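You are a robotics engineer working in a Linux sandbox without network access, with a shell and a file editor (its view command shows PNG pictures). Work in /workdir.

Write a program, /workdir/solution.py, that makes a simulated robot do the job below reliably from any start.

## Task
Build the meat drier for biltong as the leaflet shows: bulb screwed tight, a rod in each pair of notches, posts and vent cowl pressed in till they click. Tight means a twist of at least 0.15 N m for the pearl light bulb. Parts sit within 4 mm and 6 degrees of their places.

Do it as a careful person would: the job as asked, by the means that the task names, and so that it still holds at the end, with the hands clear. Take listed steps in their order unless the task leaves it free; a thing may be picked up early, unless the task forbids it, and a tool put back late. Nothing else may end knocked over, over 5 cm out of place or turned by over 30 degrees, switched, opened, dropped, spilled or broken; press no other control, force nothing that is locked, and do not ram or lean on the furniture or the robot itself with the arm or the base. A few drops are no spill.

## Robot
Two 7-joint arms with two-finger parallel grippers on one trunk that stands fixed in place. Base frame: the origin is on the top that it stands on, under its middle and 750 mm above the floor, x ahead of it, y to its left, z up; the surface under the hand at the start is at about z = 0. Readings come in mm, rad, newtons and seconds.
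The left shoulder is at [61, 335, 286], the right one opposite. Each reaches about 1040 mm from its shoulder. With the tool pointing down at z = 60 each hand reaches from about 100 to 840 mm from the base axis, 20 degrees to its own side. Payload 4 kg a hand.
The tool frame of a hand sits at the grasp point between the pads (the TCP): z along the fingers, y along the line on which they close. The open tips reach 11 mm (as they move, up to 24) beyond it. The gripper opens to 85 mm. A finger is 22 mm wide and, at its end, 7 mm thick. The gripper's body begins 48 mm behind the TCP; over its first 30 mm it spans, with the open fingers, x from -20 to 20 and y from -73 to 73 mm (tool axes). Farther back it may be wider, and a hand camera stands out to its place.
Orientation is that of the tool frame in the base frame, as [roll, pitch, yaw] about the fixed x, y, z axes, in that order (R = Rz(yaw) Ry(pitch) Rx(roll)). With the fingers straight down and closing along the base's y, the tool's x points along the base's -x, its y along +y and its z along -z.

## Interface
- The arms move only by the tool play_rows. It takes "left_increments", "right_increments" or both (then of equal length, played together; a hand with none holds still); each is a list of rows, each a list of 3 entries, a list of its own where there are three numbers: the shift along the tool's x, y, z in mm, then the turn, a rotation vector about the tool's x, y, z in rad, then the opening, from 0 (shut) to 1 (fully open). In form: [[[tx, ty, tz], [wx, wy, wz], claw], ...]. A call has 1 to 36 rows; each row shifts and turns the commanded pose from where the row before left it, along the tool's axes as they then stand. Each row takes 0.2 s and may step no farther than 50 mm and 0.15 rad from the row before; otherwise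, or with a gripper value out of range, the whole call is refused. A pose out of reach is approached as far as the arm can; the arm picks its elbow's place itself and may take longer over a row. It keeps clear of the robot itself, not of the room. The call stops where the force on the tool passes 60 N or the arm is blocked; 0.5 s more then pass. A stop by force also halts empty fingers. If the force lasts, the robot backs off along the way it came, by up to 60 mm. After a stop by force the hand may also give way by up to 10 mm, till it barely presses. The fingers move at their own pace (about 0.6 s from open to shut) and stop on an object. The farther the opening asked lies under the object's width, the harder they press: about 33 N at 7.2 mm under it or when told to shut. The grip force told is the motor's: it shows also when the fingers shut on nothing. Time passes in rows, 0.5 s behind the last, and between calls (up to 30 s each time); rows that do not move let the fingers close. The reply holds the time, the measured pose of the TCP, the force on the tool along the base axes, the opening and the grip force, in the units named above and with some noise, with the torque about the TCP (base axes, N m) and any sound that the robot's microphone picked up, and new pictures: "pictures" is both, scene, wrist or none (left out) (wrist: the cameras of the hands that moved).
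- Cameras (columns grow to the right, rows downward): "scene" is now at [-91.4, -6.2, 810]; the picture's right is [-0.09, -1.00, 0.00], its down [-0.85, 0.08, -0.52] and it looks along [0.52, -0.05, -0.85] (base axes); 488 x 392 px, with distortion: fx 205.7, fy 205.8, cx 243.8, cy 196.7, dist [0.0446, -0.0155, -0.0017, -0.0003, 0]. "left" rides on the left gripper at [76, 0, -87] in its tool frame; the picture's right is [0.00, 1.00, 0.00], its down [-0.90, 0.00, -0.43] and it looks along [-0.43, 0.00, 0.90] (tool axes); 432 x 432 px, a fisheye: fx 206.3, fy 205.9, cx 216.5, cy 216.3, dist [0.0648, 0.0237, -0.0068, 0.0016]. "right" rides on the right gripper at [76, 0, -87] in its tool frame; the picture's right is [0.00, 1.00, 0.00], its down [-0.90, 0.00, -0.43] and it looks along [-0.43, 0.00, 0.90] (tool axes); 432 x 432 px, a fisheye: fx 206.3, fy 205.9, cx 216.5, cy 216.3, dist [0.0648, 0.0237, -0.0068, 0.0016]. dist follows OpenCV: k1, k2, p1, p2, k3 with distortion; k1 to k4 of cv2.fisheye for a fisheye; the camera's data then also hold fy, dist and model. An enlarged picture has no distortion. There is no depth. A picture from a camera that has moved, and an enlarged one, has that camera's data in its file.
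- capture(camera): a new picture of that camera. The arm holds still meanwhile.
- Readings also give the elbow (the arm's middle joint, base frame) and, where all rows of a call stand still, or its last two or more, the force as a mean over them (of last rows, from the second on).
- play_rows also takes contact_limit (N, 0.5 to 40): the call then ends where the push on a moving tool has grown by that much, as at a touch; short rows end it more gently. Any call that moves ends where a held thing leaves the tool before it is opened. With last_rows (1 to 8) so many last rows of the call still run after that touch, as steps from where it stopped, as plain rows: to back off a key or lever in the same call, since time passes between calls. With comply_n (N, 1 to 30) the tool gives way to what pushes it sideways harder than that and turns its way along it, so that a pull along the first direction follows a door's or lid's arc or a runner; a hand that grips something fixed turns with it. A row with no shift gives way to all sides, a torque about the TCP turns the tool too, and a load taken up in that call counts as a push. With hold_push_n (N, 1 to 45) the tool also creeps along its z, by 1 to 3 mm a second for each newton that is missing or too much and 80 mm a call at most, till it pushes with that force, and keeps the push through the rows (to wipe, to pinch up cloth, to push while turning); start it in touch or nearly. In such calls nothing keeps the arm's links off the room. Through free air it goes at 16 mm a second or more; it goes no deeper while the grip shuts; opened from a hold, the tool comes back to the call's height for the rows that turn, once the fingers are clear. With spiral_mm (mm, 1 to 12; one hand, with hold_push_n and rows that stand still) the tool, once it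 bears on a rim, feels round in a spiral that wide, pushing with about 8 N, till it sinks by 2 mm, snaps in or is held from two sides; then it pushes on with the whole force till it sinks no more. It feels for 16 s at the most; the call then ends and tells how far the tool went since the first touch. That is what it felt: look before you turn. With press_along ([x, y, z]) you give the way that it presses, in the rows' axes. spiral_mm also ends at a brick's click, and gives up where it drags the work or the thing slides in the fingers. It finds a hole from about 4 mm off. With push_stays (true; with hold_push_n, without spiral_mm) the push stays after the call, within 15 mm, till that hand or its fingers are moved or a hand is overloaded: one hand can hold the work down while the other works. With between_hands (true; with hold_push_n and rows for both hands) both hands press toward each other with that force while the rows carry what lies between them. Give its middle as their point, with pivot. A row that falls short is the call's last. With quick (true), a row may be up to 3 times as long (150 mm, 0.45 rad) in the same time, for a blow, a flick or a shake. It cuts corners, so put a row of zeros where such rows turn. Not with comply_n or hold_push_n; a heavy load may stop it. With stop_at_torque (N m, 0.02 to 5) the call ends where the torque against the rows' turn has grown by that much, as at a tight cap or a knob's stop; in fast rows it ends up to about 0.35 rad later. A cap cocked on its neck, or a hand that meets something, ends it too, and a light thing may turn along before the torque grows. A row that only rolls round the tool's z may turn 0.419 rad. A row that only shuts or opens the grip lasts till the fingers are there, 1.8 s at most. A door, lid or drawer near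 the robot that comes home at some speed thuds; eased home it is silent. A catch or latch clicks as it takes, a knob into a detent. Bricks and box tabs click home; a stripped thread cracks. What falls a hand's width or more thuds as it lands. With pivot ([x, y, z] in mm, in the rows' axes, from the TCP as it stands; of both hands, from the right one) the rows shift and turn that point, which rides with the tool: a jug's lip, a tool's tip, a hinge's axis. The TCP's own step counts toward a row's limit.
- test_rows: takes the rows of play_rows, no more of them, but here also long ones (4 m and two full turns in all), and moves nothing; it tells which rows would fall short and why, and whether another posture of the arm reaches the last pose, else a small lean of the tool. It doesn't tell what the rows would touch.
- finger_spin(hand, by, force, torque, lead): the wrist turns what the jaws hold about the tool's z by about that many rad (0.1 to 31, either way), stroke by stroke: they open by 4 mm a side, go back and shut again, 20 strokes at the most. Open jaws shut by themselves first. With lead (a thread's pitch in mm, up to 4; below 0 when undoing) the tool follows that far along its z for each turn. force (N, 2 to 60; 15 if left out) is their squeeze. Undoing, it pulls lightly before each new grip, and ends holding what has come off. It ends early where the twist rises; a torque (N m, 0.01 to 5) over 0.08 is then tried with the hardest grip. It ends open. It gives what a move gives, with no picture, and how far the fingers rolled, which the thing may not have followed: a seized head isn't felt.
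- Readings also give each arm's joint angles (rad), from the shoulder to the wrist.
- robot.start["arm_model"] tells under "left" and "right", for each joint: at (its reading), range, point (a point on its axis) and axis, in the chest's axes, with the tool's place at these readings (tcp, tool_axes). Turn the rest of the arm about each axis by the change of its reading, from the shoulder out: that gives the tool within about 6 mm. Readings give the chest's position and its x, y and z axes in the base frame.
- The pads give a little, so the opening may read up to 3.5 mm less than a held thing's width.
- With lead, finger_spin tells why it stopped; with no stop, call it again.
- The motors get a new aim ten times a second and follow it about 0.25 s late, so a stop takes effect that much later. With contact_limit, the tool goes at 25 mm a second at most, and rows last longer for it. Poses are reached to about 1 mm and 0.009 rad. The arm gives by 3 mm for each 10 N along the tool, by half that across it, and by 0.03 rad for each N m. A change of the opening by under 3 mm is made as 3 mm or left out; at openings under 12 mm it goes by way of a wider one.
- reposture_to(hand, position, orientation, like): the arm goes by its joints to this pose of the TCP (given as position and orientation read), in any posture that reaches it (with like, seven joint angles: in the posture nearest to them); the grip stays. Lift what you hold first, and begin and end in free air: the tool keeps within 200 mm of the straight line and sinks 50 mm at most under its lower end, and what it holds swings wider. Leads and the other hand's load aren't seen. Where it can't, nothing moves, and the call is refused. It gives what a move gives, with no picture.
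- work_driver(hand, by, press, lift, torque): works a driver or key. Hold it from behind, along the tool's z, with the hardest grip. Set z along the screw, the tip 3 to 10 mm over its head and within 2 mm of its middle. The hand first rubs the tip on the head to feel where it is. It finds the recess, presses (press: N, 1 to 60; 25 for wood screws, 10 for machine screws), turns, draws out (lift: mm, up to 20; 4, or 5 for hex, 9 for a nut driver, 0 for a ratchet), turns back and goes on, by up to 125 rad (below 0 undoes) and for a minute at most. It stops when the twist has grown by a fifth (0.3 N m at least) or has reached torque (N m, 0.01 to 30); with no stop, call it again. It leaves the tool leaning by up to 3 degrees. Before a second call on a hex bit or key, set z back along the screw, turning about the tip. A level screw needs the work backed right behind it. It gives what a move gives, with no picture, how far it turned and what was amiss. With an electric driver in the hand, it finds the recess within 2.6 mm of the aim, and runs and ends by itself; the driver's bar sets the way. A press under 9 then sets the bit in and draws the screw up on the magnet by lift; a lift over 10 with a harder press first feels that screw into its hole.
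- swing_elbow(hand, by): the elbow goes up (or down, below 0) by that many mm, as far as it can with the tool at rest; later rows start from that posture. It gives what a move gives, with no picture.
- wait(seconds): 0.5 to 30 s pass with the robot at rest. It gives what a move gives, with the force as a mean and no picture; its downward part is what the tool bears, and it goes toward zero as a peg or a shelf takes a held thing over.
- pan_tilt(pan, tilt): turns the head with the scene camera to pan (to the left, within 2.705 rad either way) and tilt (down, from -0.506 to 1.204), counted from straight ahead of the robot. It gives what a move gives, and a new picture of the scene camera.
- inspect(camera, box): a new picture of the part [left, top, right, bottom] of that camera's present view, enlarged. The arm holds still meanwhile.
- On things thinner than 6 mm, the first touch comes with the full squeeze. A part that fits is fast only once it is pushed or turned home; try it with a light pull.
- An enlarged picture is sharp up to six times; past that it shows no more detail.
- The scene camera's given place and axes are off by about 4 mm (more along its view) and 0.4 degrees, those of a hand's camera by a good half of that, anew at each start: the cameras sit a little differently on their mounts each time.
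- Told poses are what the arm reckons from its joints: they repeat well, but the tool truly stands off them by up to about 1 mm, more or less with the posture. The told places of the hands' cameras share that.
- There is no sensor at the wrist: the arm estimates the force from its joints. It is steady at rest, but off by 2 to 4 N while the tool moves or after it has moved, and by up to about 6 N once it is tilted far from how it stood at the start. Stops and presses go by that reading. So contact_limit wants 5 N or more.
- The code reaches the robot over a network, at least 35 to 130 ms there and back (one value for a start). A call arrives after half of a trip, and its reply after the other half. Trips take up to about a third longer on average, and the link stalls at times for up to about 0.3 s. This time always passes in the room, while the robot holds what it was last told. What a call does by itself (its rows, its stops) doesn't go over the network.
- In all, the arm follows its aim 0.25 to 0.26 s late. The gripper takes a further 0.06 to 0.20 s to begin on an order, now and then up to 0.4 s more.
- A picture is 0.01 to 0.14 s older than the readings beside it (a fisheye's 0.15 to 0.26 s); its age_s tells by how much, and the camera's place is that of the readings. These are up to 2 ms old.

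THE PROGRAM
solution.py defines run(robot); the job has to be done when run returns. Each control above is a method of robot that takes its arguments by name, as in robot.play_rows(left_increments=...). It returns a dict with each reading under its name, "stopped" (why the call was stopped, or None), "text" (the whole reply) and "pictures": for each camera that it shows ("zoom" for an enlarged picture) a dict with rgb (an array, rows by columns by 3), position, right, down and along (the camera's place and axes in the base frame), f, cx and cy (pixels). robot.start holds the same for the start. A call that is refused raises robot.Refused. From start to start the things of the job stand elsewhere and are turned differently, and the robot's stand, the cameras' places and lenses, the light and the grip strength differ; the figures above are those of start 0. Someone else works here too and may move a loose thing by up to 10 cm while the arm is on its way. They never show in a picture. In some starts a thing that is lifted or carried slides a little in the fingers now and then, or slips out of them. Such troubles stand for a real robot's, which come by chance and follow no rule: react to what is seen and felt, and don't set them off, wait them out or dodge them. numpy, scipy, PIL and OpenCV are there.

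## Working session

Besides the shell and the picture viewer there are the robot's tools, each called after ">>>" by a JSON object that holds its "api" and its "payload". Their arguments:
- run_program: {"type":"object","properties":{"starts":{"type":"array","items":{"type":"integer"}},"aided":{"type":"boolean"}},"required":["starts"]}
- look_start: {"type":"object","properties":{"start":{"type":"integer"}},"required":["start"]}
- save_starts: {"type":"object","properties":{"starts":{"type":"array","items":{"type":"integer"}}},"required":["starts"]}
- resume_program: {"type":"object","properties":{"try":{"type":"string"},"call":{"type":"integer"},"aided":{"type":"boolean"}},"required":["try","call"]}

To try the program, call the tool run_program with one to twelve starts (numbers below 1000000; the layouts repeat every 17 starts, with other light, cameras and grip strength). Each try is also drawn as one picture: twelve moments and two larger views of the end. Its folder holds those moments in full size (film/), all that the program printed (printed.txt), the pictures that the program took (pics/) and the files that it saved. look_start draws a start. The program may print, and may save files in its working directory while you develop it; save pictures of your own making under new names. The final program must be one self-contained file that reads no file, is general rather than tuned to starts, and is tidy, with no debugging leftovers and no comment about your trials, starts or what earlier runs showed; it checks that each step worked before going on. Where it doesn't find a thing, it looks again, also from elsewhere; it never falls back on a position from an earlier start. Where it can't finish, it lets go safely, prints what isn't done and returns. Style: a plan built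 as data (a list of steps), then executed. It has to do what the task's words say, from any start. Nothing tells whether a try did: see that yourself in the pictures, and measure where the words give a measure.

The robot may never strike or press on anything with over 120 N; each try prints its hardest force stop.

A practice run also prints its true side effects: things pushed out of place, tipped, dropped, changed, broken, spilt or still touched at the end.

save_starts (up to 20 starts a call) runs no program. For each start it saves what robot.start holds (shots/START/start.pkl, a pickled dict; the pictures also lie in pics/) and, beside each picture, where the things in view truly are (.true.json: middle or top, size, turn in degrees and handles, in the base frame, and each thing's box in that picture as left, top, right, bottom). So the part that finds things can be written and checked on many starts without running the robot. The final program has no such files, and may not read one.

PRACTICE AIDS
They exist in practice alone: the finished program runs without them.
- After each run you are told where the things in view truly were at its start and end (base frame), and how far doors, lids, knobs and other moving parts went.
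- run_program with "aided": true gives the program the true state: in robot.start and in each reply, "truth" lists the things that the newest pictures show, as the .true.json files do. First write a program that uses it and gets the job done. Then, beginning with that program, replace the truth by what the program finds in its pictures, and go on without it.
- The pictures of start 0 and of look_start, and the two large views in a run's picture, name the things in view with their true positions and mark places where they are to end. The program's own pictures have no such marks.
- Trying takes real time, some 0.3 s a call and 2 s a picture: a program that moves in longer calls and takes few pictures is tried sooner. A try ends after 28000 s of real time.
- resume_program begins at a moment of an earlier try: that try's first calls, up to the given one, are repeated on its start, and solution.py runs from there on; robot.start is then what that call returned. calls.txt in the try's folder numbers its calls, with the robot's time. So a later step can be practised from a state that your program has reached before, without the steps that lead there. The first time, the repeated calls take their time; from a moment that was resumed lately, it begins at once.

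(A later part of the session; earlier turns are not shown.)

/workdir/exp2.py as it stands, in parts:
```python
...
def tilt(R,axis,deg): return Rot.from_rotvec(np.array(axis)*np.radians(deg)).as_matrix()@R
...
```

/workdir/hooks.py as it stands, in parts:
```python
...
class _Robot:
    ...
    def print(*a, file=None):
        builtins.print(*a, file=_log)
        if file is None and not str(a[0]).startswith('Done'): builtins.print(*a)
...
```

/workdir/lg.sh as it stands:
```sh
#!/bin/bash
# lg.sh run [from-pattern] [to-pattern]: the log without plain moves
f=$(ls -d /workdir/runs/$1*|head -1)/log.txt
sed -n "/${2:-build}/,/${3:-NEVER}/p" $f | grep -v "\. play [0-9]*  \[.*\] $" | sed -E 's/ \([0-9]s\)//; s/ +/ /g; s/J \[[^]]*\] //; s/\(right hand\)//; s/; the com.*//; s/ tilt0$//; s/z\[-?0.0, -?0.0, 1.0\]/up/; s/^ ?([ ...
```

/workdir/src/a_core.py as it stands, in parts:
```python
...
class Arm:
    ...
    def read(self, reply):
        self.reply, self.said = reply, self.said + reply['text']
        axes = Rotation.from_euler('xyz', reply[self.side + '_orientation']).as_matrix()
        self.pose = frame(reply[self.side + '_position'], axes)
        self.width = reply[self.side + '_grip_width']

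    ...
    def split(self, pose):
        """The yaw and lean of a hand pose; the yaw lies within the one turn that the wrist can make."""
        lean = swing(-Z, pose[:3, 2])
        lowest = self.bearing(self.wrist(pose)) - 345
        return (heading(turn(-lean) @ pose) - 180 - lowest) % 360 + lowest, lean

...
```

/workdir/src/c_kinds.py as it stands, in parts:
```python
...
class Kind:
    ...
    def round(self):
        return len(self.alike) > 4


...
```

```bash
cd /workdir && ./lg.sh 026_start2 "= 4 " | head -40
```

```text
194 > build ==================== 4 press in post 3 real 392s
198 < fit #131 POST q0.50 [ 344.4 -123.5 12.5] z[-0.01, -0.0, 1.0] h0.3 ERR[1.3 0.7 0.5]
198 < choose [0.1, 0.0, 0.0, 0.0]
198 > pick 
201 < fit #132 POST q0.46 [ 344.5 -123.9 12.6] z[-0.01, -0.0, 1.0] h0.1 ERR[1.4 0.6 0.6]
205 . play 13 {'cl': 10} [ 342.4 -123.9 188.3] w40.5 F [0, 1, 1] 
206 > bring 
209 < fit #133 POST q0.56 [ 341.8 -124. 65.7] up h-0.1 ERR[ 0.2 -0.1 43.7]
209 < fit #134 POST q0.47 [ 341.8 -124.5 27.7] up h-0.1 ERR[ 0.3 -0.2 5.7]
209 < fit #135 POST q0.54 [ 341.8 -123.8 63.9] up h0.1 ERR[ 0.2 -0. 41.9]
209 < check_grip grip [ 2.7 0.1 176.7] [-0.1 0.4 0.1] ERR[ 0.2 -0.1 43.7]
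210 . play 29 [207.5 -61.7 217.7] w11.6 F [-1, 1, 1] stopped in row 17 : the held thing left the tool
press in post 3: the post slipped out of the fingers
210 > recover 
211 . play 7 {'cl': 15} [206.7 -61.7 278.3] w11.6 F [0, 1, 0] 
215 < fit #136 POST q0.07 [206.4 -58.7 41.9] z[-0.0, -0.01, 1.0] h0.3 ERR[-109.2 40.7 27.9] tilt21
215 < fit #137 POST q0.02 [210.4 -60.8 12.2] z[-0.01, 0.01, 1.0] h-0.3 ERR[-106.2 40.8 -1.8] tilt21
215 > seek post
221 < fit #138 POST q0.24 [220.6 96.3 27.3] z[-0.02, -0.06, 1.0] h-247.4 ERR[-96.7 190.6 13.1] tilt21
221 < fit #139 POST q0.21 [252.9 7.2 12.3] z[0.04, 0.03, 1.0] h-141.1 ERR[-57.4 111.4 -1.9] tilt21
221 < fit #140 POST q0.22 [231.4 -2.7 14.1] z[0.02, 0.02, 1.0] h27.0 ERR[-81. 100.3 -0. ] tilt21
221 < fit #141 POST q0.22 [211.6 117.7 12. ] z[-0.02, -0.01, 1.0] h-129.8 ERR[-105.9 217.3 -2.1] tilt21
221 < fit #142 POST q0.21 [ 71.3 -34.2 12.9] z[0.01, 0.0, 1.0] h-271.1 ERR[163. -39.7 -9.1]
221 < fit #143 POST q0.61 [ 114. -158. 24.4] z[-1.0, 0.0, -0.04] h0.6 ERR[ 95.8 -163.3 -110.6]
221 < fit #144 POST q0.57 [ 145.4 -157.7 20.9] z[-1.0, -0.0, 0.01] h-245.8 ERR[ 127.2 -163.6 -109.4]
221 < fit #145 POST q0.47 [ 170.1 -184.5 15.3] z[-1.0, 0.03, -0.0] h-274.9 ERR[ 151.9 -187.1 -116.1]
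221 < fit #146 POST q0.39 [ 76.5 -34.2 28.3] z[-1.0, 0.01, -0.04] h28.8 ERR[ 58.4 -38.2 -107.3]
221 < fit #147 POST q0.46 [ 206.2 -184.7 14.7] z[-1.0, 0.02, -0.0] h-274.7 ERR[-217.9 -81.5 -108.6] tilt21
221 < detect post 5 [ 114. -158. 24.4] z[-1.0, 0.0, -0.04] h0.6 ERR[ 95.8 -163.3 -110.6]
225 < fit #148 POST q0.71 [ 114.5 -158.6 26.4] z[-1.0, 0.01, -0.06] h18.0 ERR[ 96.5 -163.5 -111.3]
225 < fit #149 POST q0.65 [ 111.3 -158.4 27.2] z[-1.0, -0.0, -0.01] h-285.3 ERR[ 93.1 -164. -104.9]
229 < fit #150 POST q0.61 [ 143.8 -157.3 14.1] z[-1.0, -0.0, 0.03] h-183.7 ERR[ 125.7 -163.2 -113.3]
229 < fit #151 POST q0.59 [ 139.4 -157.4 19.4] z[-1.0, -0.01, 0.03] h-181.7 ERR[ 121.3 -163.7 -108.1]
229 < seek 
229 < choose [inf, 0.0, 0.0, 0.0]
229 > put_aside 
press in post 3: the hand has no room at the post
229 > recover 
230 . play 7 {'cl': 15} [-88.1 -64.1 342.1] w11.6 F [1, 0, 0] 
234 < fit #152 POST q0.66 [ 140. -157.2 10.8] z[-1.0, -0.0, 0.02] h-148.1 ERR[ 121.8 -163. -117.7]
```

```bash
cd /workdir && python3 show.py 026_start2 133 134 && sed -n '/= 4 /,/= 5 /p' runs/026_start2/log.txt | sed -n 8,16p | cut -c1-170
```

```text
 200  391.4    . play 2  [ 342.  -125.   265.6] w40.5 F [0, -1, 2] J [1.1, 0.8, 0.1, 0.7, -0.1, 1.6, -1.9] 
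 201  391.4    < fit #132 POST q0.46 [ 344.5 -123.9   12.6] z[-0.01, -0.0, 1.0] h0.1 ERR[1.4 0.6 0.6] tilt0 (0s)
 202  392.7    . play 2  [ 342.7 -124.1  265.3] w40.5 F [0, -1, 2] J [1.1, 0.8, 0.1, 0.7, -0.1, 1.6, -1.9] 
 203  393.8    . play 2  [ 341.1 -124.2  265.4] w40.5 F [-1, -1, 2] J [1.1, 0.8, 0.1, 0.7, -0.1, 1.6, -1.9] 
 204  394.8    . play 2  [ 341.9 -123.4  265.2] w40.5 F [-1, -1, 1] J [1.1, 0.8, 0.1, 0.7, -0.1, 1.6, -1.9] 
 205  398.6    . play 13 {'contact_limit': 10} [ 342.4 -123.9  188.3] w40.5 F [0, 1, 1] J [1.1, 0.9, 0.1, 0.9, -0.1, 1.4, -1.9] 
 206  400.3    . play 1  [ 342.4 -123.9  188.6] w20.0 F [1, 0, 1] J [1.1, 0.9, 0.1, 0.9, -0.1, 1.4, -1.9] 
 206  400.3   > bring 
 207  402.9    . play 6  [ 342.7 -123.7  242.4] w20.0 F [0, 0, -1] J [1.1, 0.8, 0.1, 0.8, -0.1, 1.5, -1.9] 
```

View /workdir/v/a.png

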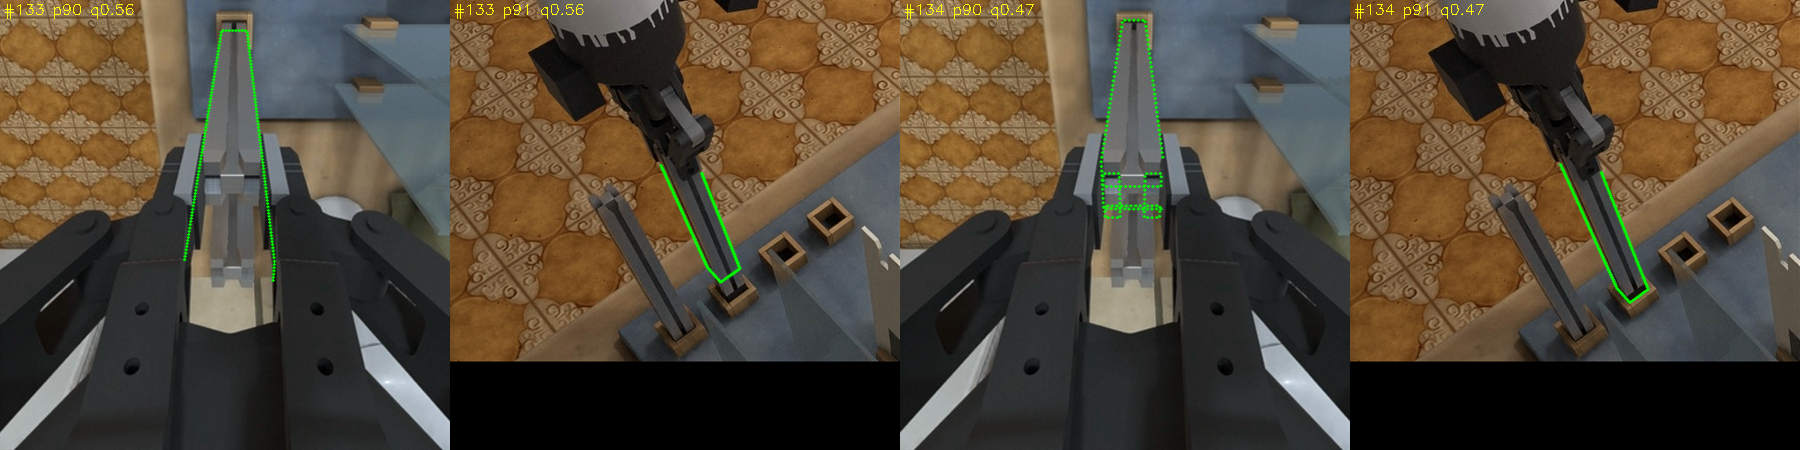

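```bash
cd /workdir && cat > ev.py <<'E'
"""true slides per check: ev.py 026"""
import sys,glob,re,numpy as np
for d in sorted(sum((glob.glob(f'/workdir/runs/{a}*') for a in sys.argv[1:]),[])):
    L=open(d+'/log.txt').read().split('\n'); out=[]; n=0; held=0; k=0; last=None; t0=0
    for l in L:
        m=re.search(r'=+ (\d+) ',l)
        if m: n=int(m.group(1))
        if '> pick' in l: last=None; k=0
        m=re.search(r'check_grip (SLID)? *grip \[(.*?)\] \[(.*?)\] ERR\[(.*?)\] tilt(\w+)',l)
        if m:
            g=np.array(m.group(2).split(),float); e=np.array(m.group(4).split(),float); z=g[2]+e[2]; held+=1
            k+=1
            if m.group(1) or abs(e).max()>4 or (last is not None and abs(z-last)>4): out.append(f"step{n} chk{k} call{l.split()[0]} {'SLID ' if m.group(1) else ''}dz={'?' if last is None else round(z-last)} z={z:.0f} err={np.round(e).astype(int).tolist()} rot={m.group(3).split()[1]}")
            last=z
        if 'left the tool' in l or 'thud' in l: out.append(f'step{n} LOST/thud call{l.split()[0]}')
    print(d.split('/')[-1],held,'checks'); [print('   ',o) for o in out[:9]]
E
python3 ev.py 021 022 026
```

```text
021_start2 0 checks
    step6 LOST/thud call324
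021_start5 0 checks
    step6 LOST/thud call372
    step6 LOST/thud call454
    step8 LOST/thud call614
022_start10 47 checks
    step0 chk1 call58 SLID dz=? z=15 err=[0, -1, 1] rot=-95.5
    step2 chk2 call170 dz=0 z=178 err=[0, 0, 4] rot=0.5
    step2 chk3 call175 dz=0 z=178 err=[0, 1, 4] rot=0.4
    step9 chk1 call417 SLID dz=? z=193 err=[1, 2, 15] rot=-0.1
    step9 chk2 call420 dz=0 z=194 err=[1, 1, 15] rot=-0.1
    step9 chk3 call424 dz=0 z=194 err=[2, 3, 14] rot=0.
    step9 chk1 call443 SLID dz=? z=193 err=[0, 2, 17] rot=0.4
    step9 chk2 call446 dz=0 z=193 err=[1, 2, 18] rot=0.3
    step9 chk3 call450 SLID dz=2 z=196 err=[1, 8, 1] rot=0.1
022_start2 59 checks
    step6 chk4 call269 dz=4 z=169 err=[1, 0, 2] rot=0.
    step8 chk6 call359 SLID dz=0 z=166 err=[0, -1, 5] rot=0.4
    step9 chk2 call387 SLID dz=-4 z=162 err=[-74, 3, -37] rot=-0.1
    step9 chk3 call390 dz=0 z=162 err=[-75, 3, -38] rot=-0.
    step9 chk4 call393 dz=6 z=168 err=[-71, 2, -32] rot=0.1
    step9 chk5 call397 dz=0 z=168 err=[-72, -2, -34] rot=0.1
    step9 chk6 call402 SLID dz=0 z=168 err=[-72, 1, -40] rot=-0.5
    step9 chk7 call410 SLID dz=0 z=168 err=[-74, -2, -45] rot=-1.5
    step9 chk8 call420 SLID dz=-4 z=163 err=[-79, -2, -48] rot=-2.3
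022_start4 0 checks
022_start5 52 checks
    step3 chk1 call201 SLID dz=? z=176 err=[1, 0, 1] rot=-1.2
    step8 chk5 call405 SLID dz=0 z=164 err=[0, 0, 4] rot=0.6
026_start10 79 checks
    step0 chk1 call106 SLID dz=? z=7 err=[1, 1, 0] rot=88.4
    step0 chk5 call145 SLID dz=1 z=6 err=[0, 1, 0] rot=61.4
    step4 chk2 call281 SLID dz=30 z=206 err=[1, 0, 5] rot=-3.4
    step4 chk3 call284 SLID dz=0 z=205 err=[1, 1, 0] rot=-3.6
    step6 chk4 call358 dz=4 z=170 err=[1, 0, 2] rot=0.2
    step7 chk1 call391 SLID dz=? z=188 err=[0, 0, -2] rot=0.1
    step7 chk2 call394 SLID dz=24 z=212 err=[1, 1, 5] rot=-0.9
026_start2 15 checks
    step0 chk1 call57 SLID dz=? z=14 err=[1, -1, 0] rot=-42.2
    step4 chk1 call209 dz=? z=220 err=[0, 0, 44] rot=0.4
    step4 LOST/thud call210
026_start4 71 checks
    step0 chk1 call60 SLID dz=? z=8 err=[0, 2, 0] rot=-44.2
    step9 chk2 call420 SLID dz=0 z=165 err=[-1, 0, 3] rot=-0.4
026_start5 74 checks
    step8 chk6 call404 dz=1 z=166 err=[0, 1, 5] rot=0.5
    step9 chk5 call452 dz=0 z=165 err=[0, -1, 5] rot=0.8
    step14 chk1 call654 SLID dz=? z=31 err=[-1, 1, 1] rot=8.2
```

```bash
cd /workdir && f() { sed -E 's/ \([0-9]s\)//; s/ +/ /g; s/J \[[^]]*\] //; s/\(right hand\)//; s/; the com.*//' | cut -c1-150; }; awk '$1>=274 && $1<=284' runs/026_start10/log.txt | f; echo; awk '$1>=386 && $1<=398' runs/026_start10/log.txt | f
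```

```text
 274 516.8 . play 13 {'contact_limit': 10} [ 342.6 -122.3 187.8] w40.8 F [0, -3, 1] 
 275 517.9 . play 1 [ 342.6 -122.4 188. ] w20.0 F [1, -2, 0] 
 275 517.9 > bring 
 276 519.7 . play 6 [ 343. -122. 241.9] w20.0 F [-1, -3, -1] 
 278 519.7 < fit #166 POST q0.71 [ 343.7 -121.5 67.4] z[-0.0, 0.0, 1.0] h-0.3 ERR[1.5 0.7 1.4] tilt0
 278 519.7 < fit #167 POST q0.42 [ 344.3 -121.1 33.1] z[-0.01, 0.0, 1.0] h-0.2 ERR[ 1.6 0.6 -32.9] tilt0
 278 519.7 < fit #168 POST q0.74 [ 343.8 -121.5 71.5] z[-0.0, 0.0, 1.0] h-0.4 ERR[1.5 0.7 5.5] tilt0
 278 519.7 < check_grip grip [ 1.3 0.2 174.5] [0.3 0.5 0.1] ERR[1.5 0.7 1.4] tilt0
 279 526.6 . play 30 [151. -77.9 245.8] w20.0 F [-1, -1, -1] 
 281 526.6 < fit #169 POST q0.35 [149.3 -77.7 72.2] z[0.01, 0.01, 1.0] h-1.0 ERR[-5.4 0.4 32.2] tilt3
 281 526.6 < fit #170 POST q0.19 [150.7 -77.7 57.8] z[0.0, 0.01, 1.0] h-1.1 ERR[-4.8 0.3 17.8] tilt3
 281 526.6 < fit #171 POST q0.47 [162.9 -77.8 45.1] z[-0.05, 0.01, 1.0] h-1.0 ERR[1. 0.1 4.9] tilt3
 281 526.6 < check_grip SLID grip [-12.8 0.4 200.7] [ 0.3 -3.4 -0. ] ERR[1. 0.1 4.9] tilt3
 282 528.8 . play 6 [144.5 -71.6 270.6] w20.0 F [0, -1, -3] 
 284 528.8 < fit #172 POST q0.41 [158.2 -70.5 70.2] z[-0.06, 0.0, 1.0] h-1.0 ERR[0.9 1.2 5. ] tilt4
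 284 528.8 < fit #173 POST q0.49 [158.9 -70.2 65.3] z[-0.07, -0.0, 1.0] h-1.0 ERR[1.3 1.2 0. ] tilt4
 284 528.8 < fit #174 POST q0.50 [158.9 -70.2 65.3] z[-0.07, -0.0, 1.0] h-1.1 ERR[1.3 1.2 0. ] tilt4
 284 528.8 < check_grip SLID grip [-13.5 0.9 205.4] [ 0.1 -3.6 0. ] ERR[1.3 1.2 0. ] tilt4

 386 693.9 . play 2 [273.4 60.9 245.8] w18.0 F [-1, -2, 0] 
 387 697.2 . play 12 {'contact_limit': 10} [275. 60.9 176.1] w18.0 F [-1, -3, 0] 
 388 698.4 . play 1 [275.6 61. 176.1] w2.8 F [-2, -3, 1] 
 388 698.4 > bring 
 389 700.0 . play 5 [276. 60.7 221.1] w2.8 F [0, -2, 0] 
 391 700.0 < fit #226 END_PANEL q0.40 [280.3 60.8 57.6] z[-0.03, -0.0, 1.0] h-269.8 ERR[-0.8 0.1 24.6] tilt1
 391 700.0 < fit #227 END_PANEL q0.75 [280.7 60.4 30.7] z[-0.03, -0.0, 1.0] h-269.6 ERR[-0.2 -0.3 -2.3] tilt1
 391 700.0 < fit #228 END_PANEL q0.74 [280.8 60.5 31. ] z[-0.03, -0.0, 1.0] h-269.7 ERR[-0.2 -0.3 -2.1] tilt1
 391 700.0 < check_grip SLID grip [ 0.7 -0.5 190.4] [ 0.3 0.1 -0.1] ERR[-0.2 -0.3 -2.3] tilt1
 392 701.8 . play 4 [276.1 60.7 247.6] w2.8 F [1, -3, 1] 
 394 701.8 < fit #229 END_PANEL q0.33 [280.5 64.4 57.2] z[-0.02, -0.01, 1.0] h-269.6 ERR[ 1.2 0.9 21.2] tilt1
 394 701.8 < fit #230 END_PANEL q0.60 [280.4 64.3 40.7] z[-0.02, -0.02, 1.0] h-269.5 ERR[1.3 0.7 4.6] tilt1
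 394 701.8 < fit #231 END_PANEL q0.59 [281.1 64.9 42.8] z[-0.03, -0.01, 1.0] h-269.7 ERR[1.7 1.4 6.8] tilt1
 394 701.8 < check_grip SLID grip [ -3.6 0.7 207. ] [-0.1 -0.9 -0.2] ERR[1.3 0.7 4.6] tilt1
 395 703.3 . play 3 [276.3 61.2 265. ] w2.8 F [0, -2, 0] 
 397 703.3 < fit #232 END_PANEL q0.66 [281.1 64.4 56.7] z[-0.03, -0.02, 1.0] h-269.5 ERR[0.8 0. 3.6] tilt1
 397 703.3 < fit #233 END_PANEL q0.68 [280. 62.4 52.2] z[-0.02, 0.0, 1.0] h-269.8 ERR[ 0.4 -0.3 -0.8] tilt1
 397 703.3 < fit #234 END_PANEL q0.69 [279.9 62.1 51.8] z[-0.02, 0.0, 1.0] h-269.7 ERR[ 0.3 -0.4 -1.2] tilt1
 397 703.3 < check_grip grip [ -3.2 0.3 208.4] [ 0.2 -0.9 -0.3] ERR[0.8 0. 3.6] tilt1
 398 708.5 . play 21 [126.6 63.4 256.5] w2.8 F [-1, -4, -2] 
```

```bash
cd /workdir && for s in 4 5 10; do echo start $s; sed -n '/= 8 /,/= 10 /p' runs/026_start$s/log.txt | grep -E "check_grip|insert h" | sed -E 's/ +/ /g; s/ \([0-9]+s\)//; s/ tilt[0-9]+//; s/^ ?([0-9]+) [0-9.]+ < (check_grip)?/\1/' | paste -sd'|' | cut -c1-1100; done; ./lg.sh 026_start4 "= 14 " | head -24;  ./lg.sh 026_start5 "= 13 " "= 14 "
```

```text
start 4
365 grip [ 0.7 0.4 164.1] [-0. 0.1 0. ] ERR[-0.9 1.3 1.1]|370 grip [ 3.2 1.2 165. ] [-0.1 0.6 -0.2] ERR[-1.2 0.6 0. ]|374 grip [ 3.8 0.8 164.9] [-0.1 0.8 -0.2] ERR[-1. 0.6 0. ]|378 grip [ 4.7 0.8 163.1] [-0. 1.1 -0.2] ERR[-2. 1.4 1.9]|383 grip [ 3.2 1.4 162.9] [-0.3 0.8 -0.1] ERR[-0.8 0.6 2.1]|389 grip [ 2.2 1.5 163.4] [-0.3 0.3 0. ] ERR[-0.7 1.6 1.5]|394insert height 1.3|415 grip [ -0.4 0.4 165.1] [-0.1 0.4 0.3] ERR[-0.4 3.3 -0.4]|420 SLID grip [ 1.8 -0.1 162. ] [ 0.1 -0.4 0.3] ERR[-0.9 0.1 2.6]|424 grip [ 3.7 0.5 163.4] [-0.1 0.1 0.1] ERR[-1.5 1.1 0.7]|429 grip [ 4.1 0.8 163.6] [-0.1 0.1 0. ] ERR[-2.2 0.6 0.3]|435 grip [ 3.5 0.8 164.4] [-0.1 -0. -0.1] ERR[-1.2 1.3 0.8]|440insert height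 0.0
start 5
380 grip [ -0.8 0.3 165.1] [-0.1 -0.1 0.2] ERR[ 0.2 -0.2 0.4]|385 grip [ -1.3 0.2 165. ] [ 0. -0. 0.] ERR[-1. -0.3 0.5]|389 grip [ -0.5 -0.2 164.3] [-0. 0.1 0.1] ERR[-0.6 -0.2 0.6]|393 grip [ 0.2 -0.4 163.2] [ 0. -0.1 0.2] ERR[ 0.4 -0.3 1.4]|398 grip [ -0.2 -0.1 162.8] [ 0. -0.1 0.1] ERR[-0.4 -0.4 2.2]|404 grip [ 0.1 -0.4 161.5] [0.1 0.5 0.2] ERR[-0.2 0.7 4.6]|409insert height 3.6|432 grip [ 1.3 -0.7 164.1] [0.1 0.4 0. ] ERR[1. 0.9 0.6]|437 grip [ 3.1 -0.3 163.8] [0. 0.6 0.2] ERR[0.7 0.7 1.1]|441 grip [ 3.5 -0.7 162. ] [0.1 0.8 0.1] ERR[0.8 0. 3.4]|446 grip [ 3.7 -0.6 161.7] [0.1 0.9 0.1] ERR[0.4 0.9 2.9]|452 grip [ 2.6 0.3 160.3] [-0. 0.8 -0. ] ERR[ 0. -0.6 4.6]|457insert height 3.6
start 10
436 grip [ -0.2 0.1 164.6] [ 0. -0.3 0.3] ERR[0.4 0.7 0. ]|441 grip [ 0.6 0.6 165.1] [-0.1 -0.6 0. ] ERR[ 1. -0. 0.]|445 grip [ -0.3 0.5 165. ] [-0.1 -0.6 0. ] ERR[0.3 0. 3.5]|450 grip [ 0.1 -0.5 165.6] [ 0.2 -0.6 0.2] ERR[0.2 0.7 3.4]|456 grip [ 0.6 0. 164.7] [ 0.1 -0.4 -0.1] ERR[-0.3 0.2 3.6]|463insert height 4.3|485 grip [ 0.2 -0.3 164.3] [ 0. -0.1 0.3] ERR[ 0.2 0.4 -0.6]|490 grip [ 0. 0. 163.5] [-0. -0.2 0.1] ERR[-0.2 0.6 -0.5]|494 grip [ -0. -0.1 162.7] [ 0.2 -0. 0.1] ERR[0.2 0.1 0.9]|498 grip [ -0.2 0.1 162.8] [ 0. -0.2 0. ] ERR[-0.1 -0. 0.4]|503 grip [ -0.1 -0.3 161.8] [ 0.2 0. -0.1] ERR[-0.7 0.2 1.9]|509 grip [ -0.2 -0.3 163. ] [ 0.1 0.1 -0. ] ERR[-0.6 0.2 0.3]|515insert height 0.6
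578 > build ==================== 14 press in the vent cowl real 982s
582 < fit #341 COWL q0.37 [-448.3 97.9 15. ] z[-0.47, 0.03, 0.88] h-193.4 ERR[ 0.8 -1.2 6.7] tilt25
582 > seek cowl
588 < fit #342 COWL q0.75 [-454. 101.2 1.8] z[-0.13, 0.01, 0.99] h-132.9 ERR[ 0.4 1.8 -4.8] tilt25
588 < fit #343 COWL q0.07 [-468.3 5.9 -0.9] z[0.11, -0.1, 0.99] h-133.7 ERR[-10.2 -95.1 -7.5] tilt25
588 < fit #344 COWL q0.07 [-468.2 -79.8 -0.3] z[0.14, 0.05, 0.99] h-135.1 ERR[ -9.8 -178.5 -7. ] tilt25
588 < fit #345 COWL q0.06 [-410.2 230.9 0.1] z[0.11, 0.03, 0.99] h-136.1 ERR[ 47.8 131.8 -6.5] tilt25
588 < fit #346 COWL q0.06 [-408.1 145. 10.7] z[0.01, 0.02, 1.0] h-134.8 ERR[48.5 45.8 4.2] tilt25
588 < detect cowl 1 [-454. 101.2 1.8] z[-0.13, 0.01, 0.99] h-182.6 ERR[ 0.4 1.8 -4.8] tilt25
592 < fit #347 COWL q0.68 [-451. 100.9 8.3] z[-0.4, 0.02, 0.92] h-187.2 ERR[-0.8 1.6 0.6] tilt25
592 < fit #348 COWL q0.55 [-451.5 102.4 10.1] z[-0.37, -0.07, 0.93] h-187.1 ERR[-0.9 1.8 2.4] tilt25
592 < seek 
592 < choose [inf, 0.0, 0.0, 0.0]
592 > put_aside 
592 < choose [1.0, 3.0, 12.0, 12.0]
592 < choose [1.5, 3.0, 12.0, 12.0]
592 < choose [1.9, 3.0, 12.0, 12.0]
592 < choose [1.7, 4.0, 0.0, 0.0]
592 > pick 
595 < fit #349 COWL q0.74 [-450.7 100.9 9.7] z[-0.45, 0.0, 0.89] h-2.9 ERR[-1.3 1.4 1.5] tilt25
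599 . play 6 {'cl': 10} [-459.6 100.8 34.6] w74.5 F [0, -1, 3] 
603 < fit #350 COWL q0.66 [-450.5 101.2 31.7] z[-0.45, 0.01, 0.89] h-2.6 ERR[-1.8 1.1 1.5] tilt25
603 < fit #351 COWL q0.67 [-450.1 101.1 31.5] z[-0.46, 0.01, 0.89] h-2.5 ERR[-1.5 1.1 1.3] tilt25
603 < fit #352 COWL q0.65 [-450.6 101.2 31.7] z[-0.45, 0.01, 0.9] h-2.6 ERR[-1.8 1.1 1.6] tilt25
558 > build ==================== 13 set the lid on the posts real 957s
562 < fit #322 LID q0.88 [-299.4 -49.9 12.4] z[0.01, 0.0, 1.0] h0.0 ERR[ 0.8 -0.2 -0.1]
562 < choose [0.0, 0.0, 1.0, 1.0]
562 > pick 
565 < fit #323 LID q0.81 [-299.5 -49.8 12.6] up h-180.0 ERR[ 0.6 -0.2 0.1]
568 . play 4 {'cl': 10} [-300. -49.9 50.1] w74.3 F [1, 0, 0] 
569 > bring 
572 < fit #324 LID q0.68 [-299.3 -49.6 24.9] up h-180.0 ERR[ 0.1 -0.7 1.4]
572 < fit #325 LID q0.68 [-299.3 -49.6 24.8] up h-180.0 ERR[ 0.1 -0.7 1.3]
572 < fit #326 LID q0.68 [-299.3 -49.6 24.9] up h-180.0 ERR[ 0.2 -0.7 1.4]
572 < check_grip grip [ 0.5 0.1 37.4] [ 0.1 0.3 -0.1] ERR[ 0.1 -0.7 1.4]
575 < fit #327 LID q0.71 [-237. -123.3 41.9] up h-180.0 ERR[ 0.9 -0.2 1.4]
575 < fit #328 LID q0.73 [-237. -123.4 41.7] up h-179.9 ERR[ 0.8 -0.2 1.2]
575 < fit #329 LID q0.71 [-237. -123.3 41.9] up h-180.0 ERR[ 0.9 -0.2 1.4]
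575 < check_grip grip [ 0.8 -0.1 37.7] [ 0.1 0.4 -0.2] ERR[ 0.9 -0.2 1.4]
578 < fit #330 LID q0.72 [ -33.5 -123.3 252.2] up h-180.0 ERR[ 0.8 -0.1 0.7]
578 < fit #331 LID q0.73 [ -33.5 -123.3 252.1] up h-180.0 ERR[ 0.7 -0.2 0.6]
578 < fit #332 LID q0.72 [ -33.5 -123.3 252.2] up h-180.0 ERR[ 0.8 -0.1 0.7]
578 < check_grip grip [ 0.4 0.1 37.6] [ 0.1 0.3 -0.2] ERR[ 0.8 -0.1 0.7]
579 > insert 
582 < fit #333 LID q0.72 [ 0.8 66. 247.1] up h-180.0 ERR[ 1.1 -0.3 0.6]
582 < fit #334 LID q0.71 [ 0.8 66. 246.9] up h-180.0 ERR[ 1. -0.4 0.4]
582 < fit #335 LID q0.71 [ 0.8 66. 247. ] up h-180.0 ERR[ 1. -0.3 0.5]
582 < check_grip grip [ 0.6 0.1 37.8] [ 0. 0.3 -0.2] ERR[ 1.1 -0.3 0.6]
585 . play 9 {'cl': 7} [ 1.4 64.9 269.7] w54.0 F [0, 0, -2] stopped in row 8 : TOUCH
585 < insert height -0.1
585 > release 
591 < fit #336 LID q0.83 [ 1.4 64.6 231.7] up h-180.0 ERR[ 0.3 -0.3 0.2]
591 < fit #337 LID q0.22 [-2.9 65.2 12.1] z[-0.01, 0.0, 1.0] h-179.6 ERR[ -4.2 0.3 -219.4]
591 < fit #338 BASE q0.74 [-2.2 65.7 40.4] up h-0.3 ERR[-2.6 0.1 14.4]
591 < fit #339 LID q0.83 [ 1.5 64.6 231.2] up h-180.0 ERR[ 0.4 -0.4 -0.3]
591 < fit #340 LID q0.82 [ 1.6 64.7 232.1] z[-0.0, -0.01, 1.0] h-179.9 ERR[ 0.4 -0.3 0.6]
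591 < choose [0.1, 0.0, 1.0, 0.0]
591 > pick 
594 < fit #341 LID q0.72 [ 1.1 64.8 231.6] up h0.0 ERR[-0. -0.1 0.1]
596 . play 4 {'cl': 10} [ 0.8 65. 270.4] w74.3 F [0, 0, 0] 
597 > bring 
598 > insert 
601 < fit #342 LID q0.71 [ 1.8 65.5 247.4] up h0.1 ERR[-0. -0.1 0.9]
601 < fit #343 LID q0.71 [ 1.8 65.5 247.3] up h0.0 ERR[-0.1 -0.2 0.8]
601 < fit #344 LID q0.71 [ 1.8 65.5 247.4] up h0.1 ERR[-0. -0.1 0.9]
601 < check_grip grip [-0.6 0.1 39. ] [0. 0. 0.1] ERR[-0. -0.1 0.9]
603 . play 9 {'cl': 7} [ -2.5 66. 272.9] w54.0 F [0, 0, -1] stopped in row 7 : TOUCH
603 < insert height 1.9
603 > release 
609 < fit #345 LID q0.85 [ -0.1 66. 231.4] up h-0.3 ERR[ 0.1 -0.3 -0.1]
609 < fit #346 LID q0.46 [ 2.6 66.1 12.6] z[-0.01, -0.01, 1.0] h-0.3 ERR[ 2.8 -0.3 -219. ]
609 < fit #347 BASE q0.57 [ 1.8 66.4 40.6] up h-0.3 ERR[ 1.3 0.8 14.6]
609 < fit #348 LID q0.83 [ 0.5 65.8 230.6] z[-0.01, 0.0, 1.0] h-0.2 ERR[ 0.7 -0.5 -0.9]
609 < fit #349 LID q0.81 [ 0.8 66. 231.6] z[-0.01, -0.0, 1.0] h-0.2 ERR[ 0.9 -0.3 0.1]
609 < standing -1.5
609 < build DONE set the lid on the posts miss [ 1.4 -0.6 -1.5] tilt 0.4
Done: set the lid on the posts
609 > build ==================== 14 press in the vent cowl real 1026s
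```

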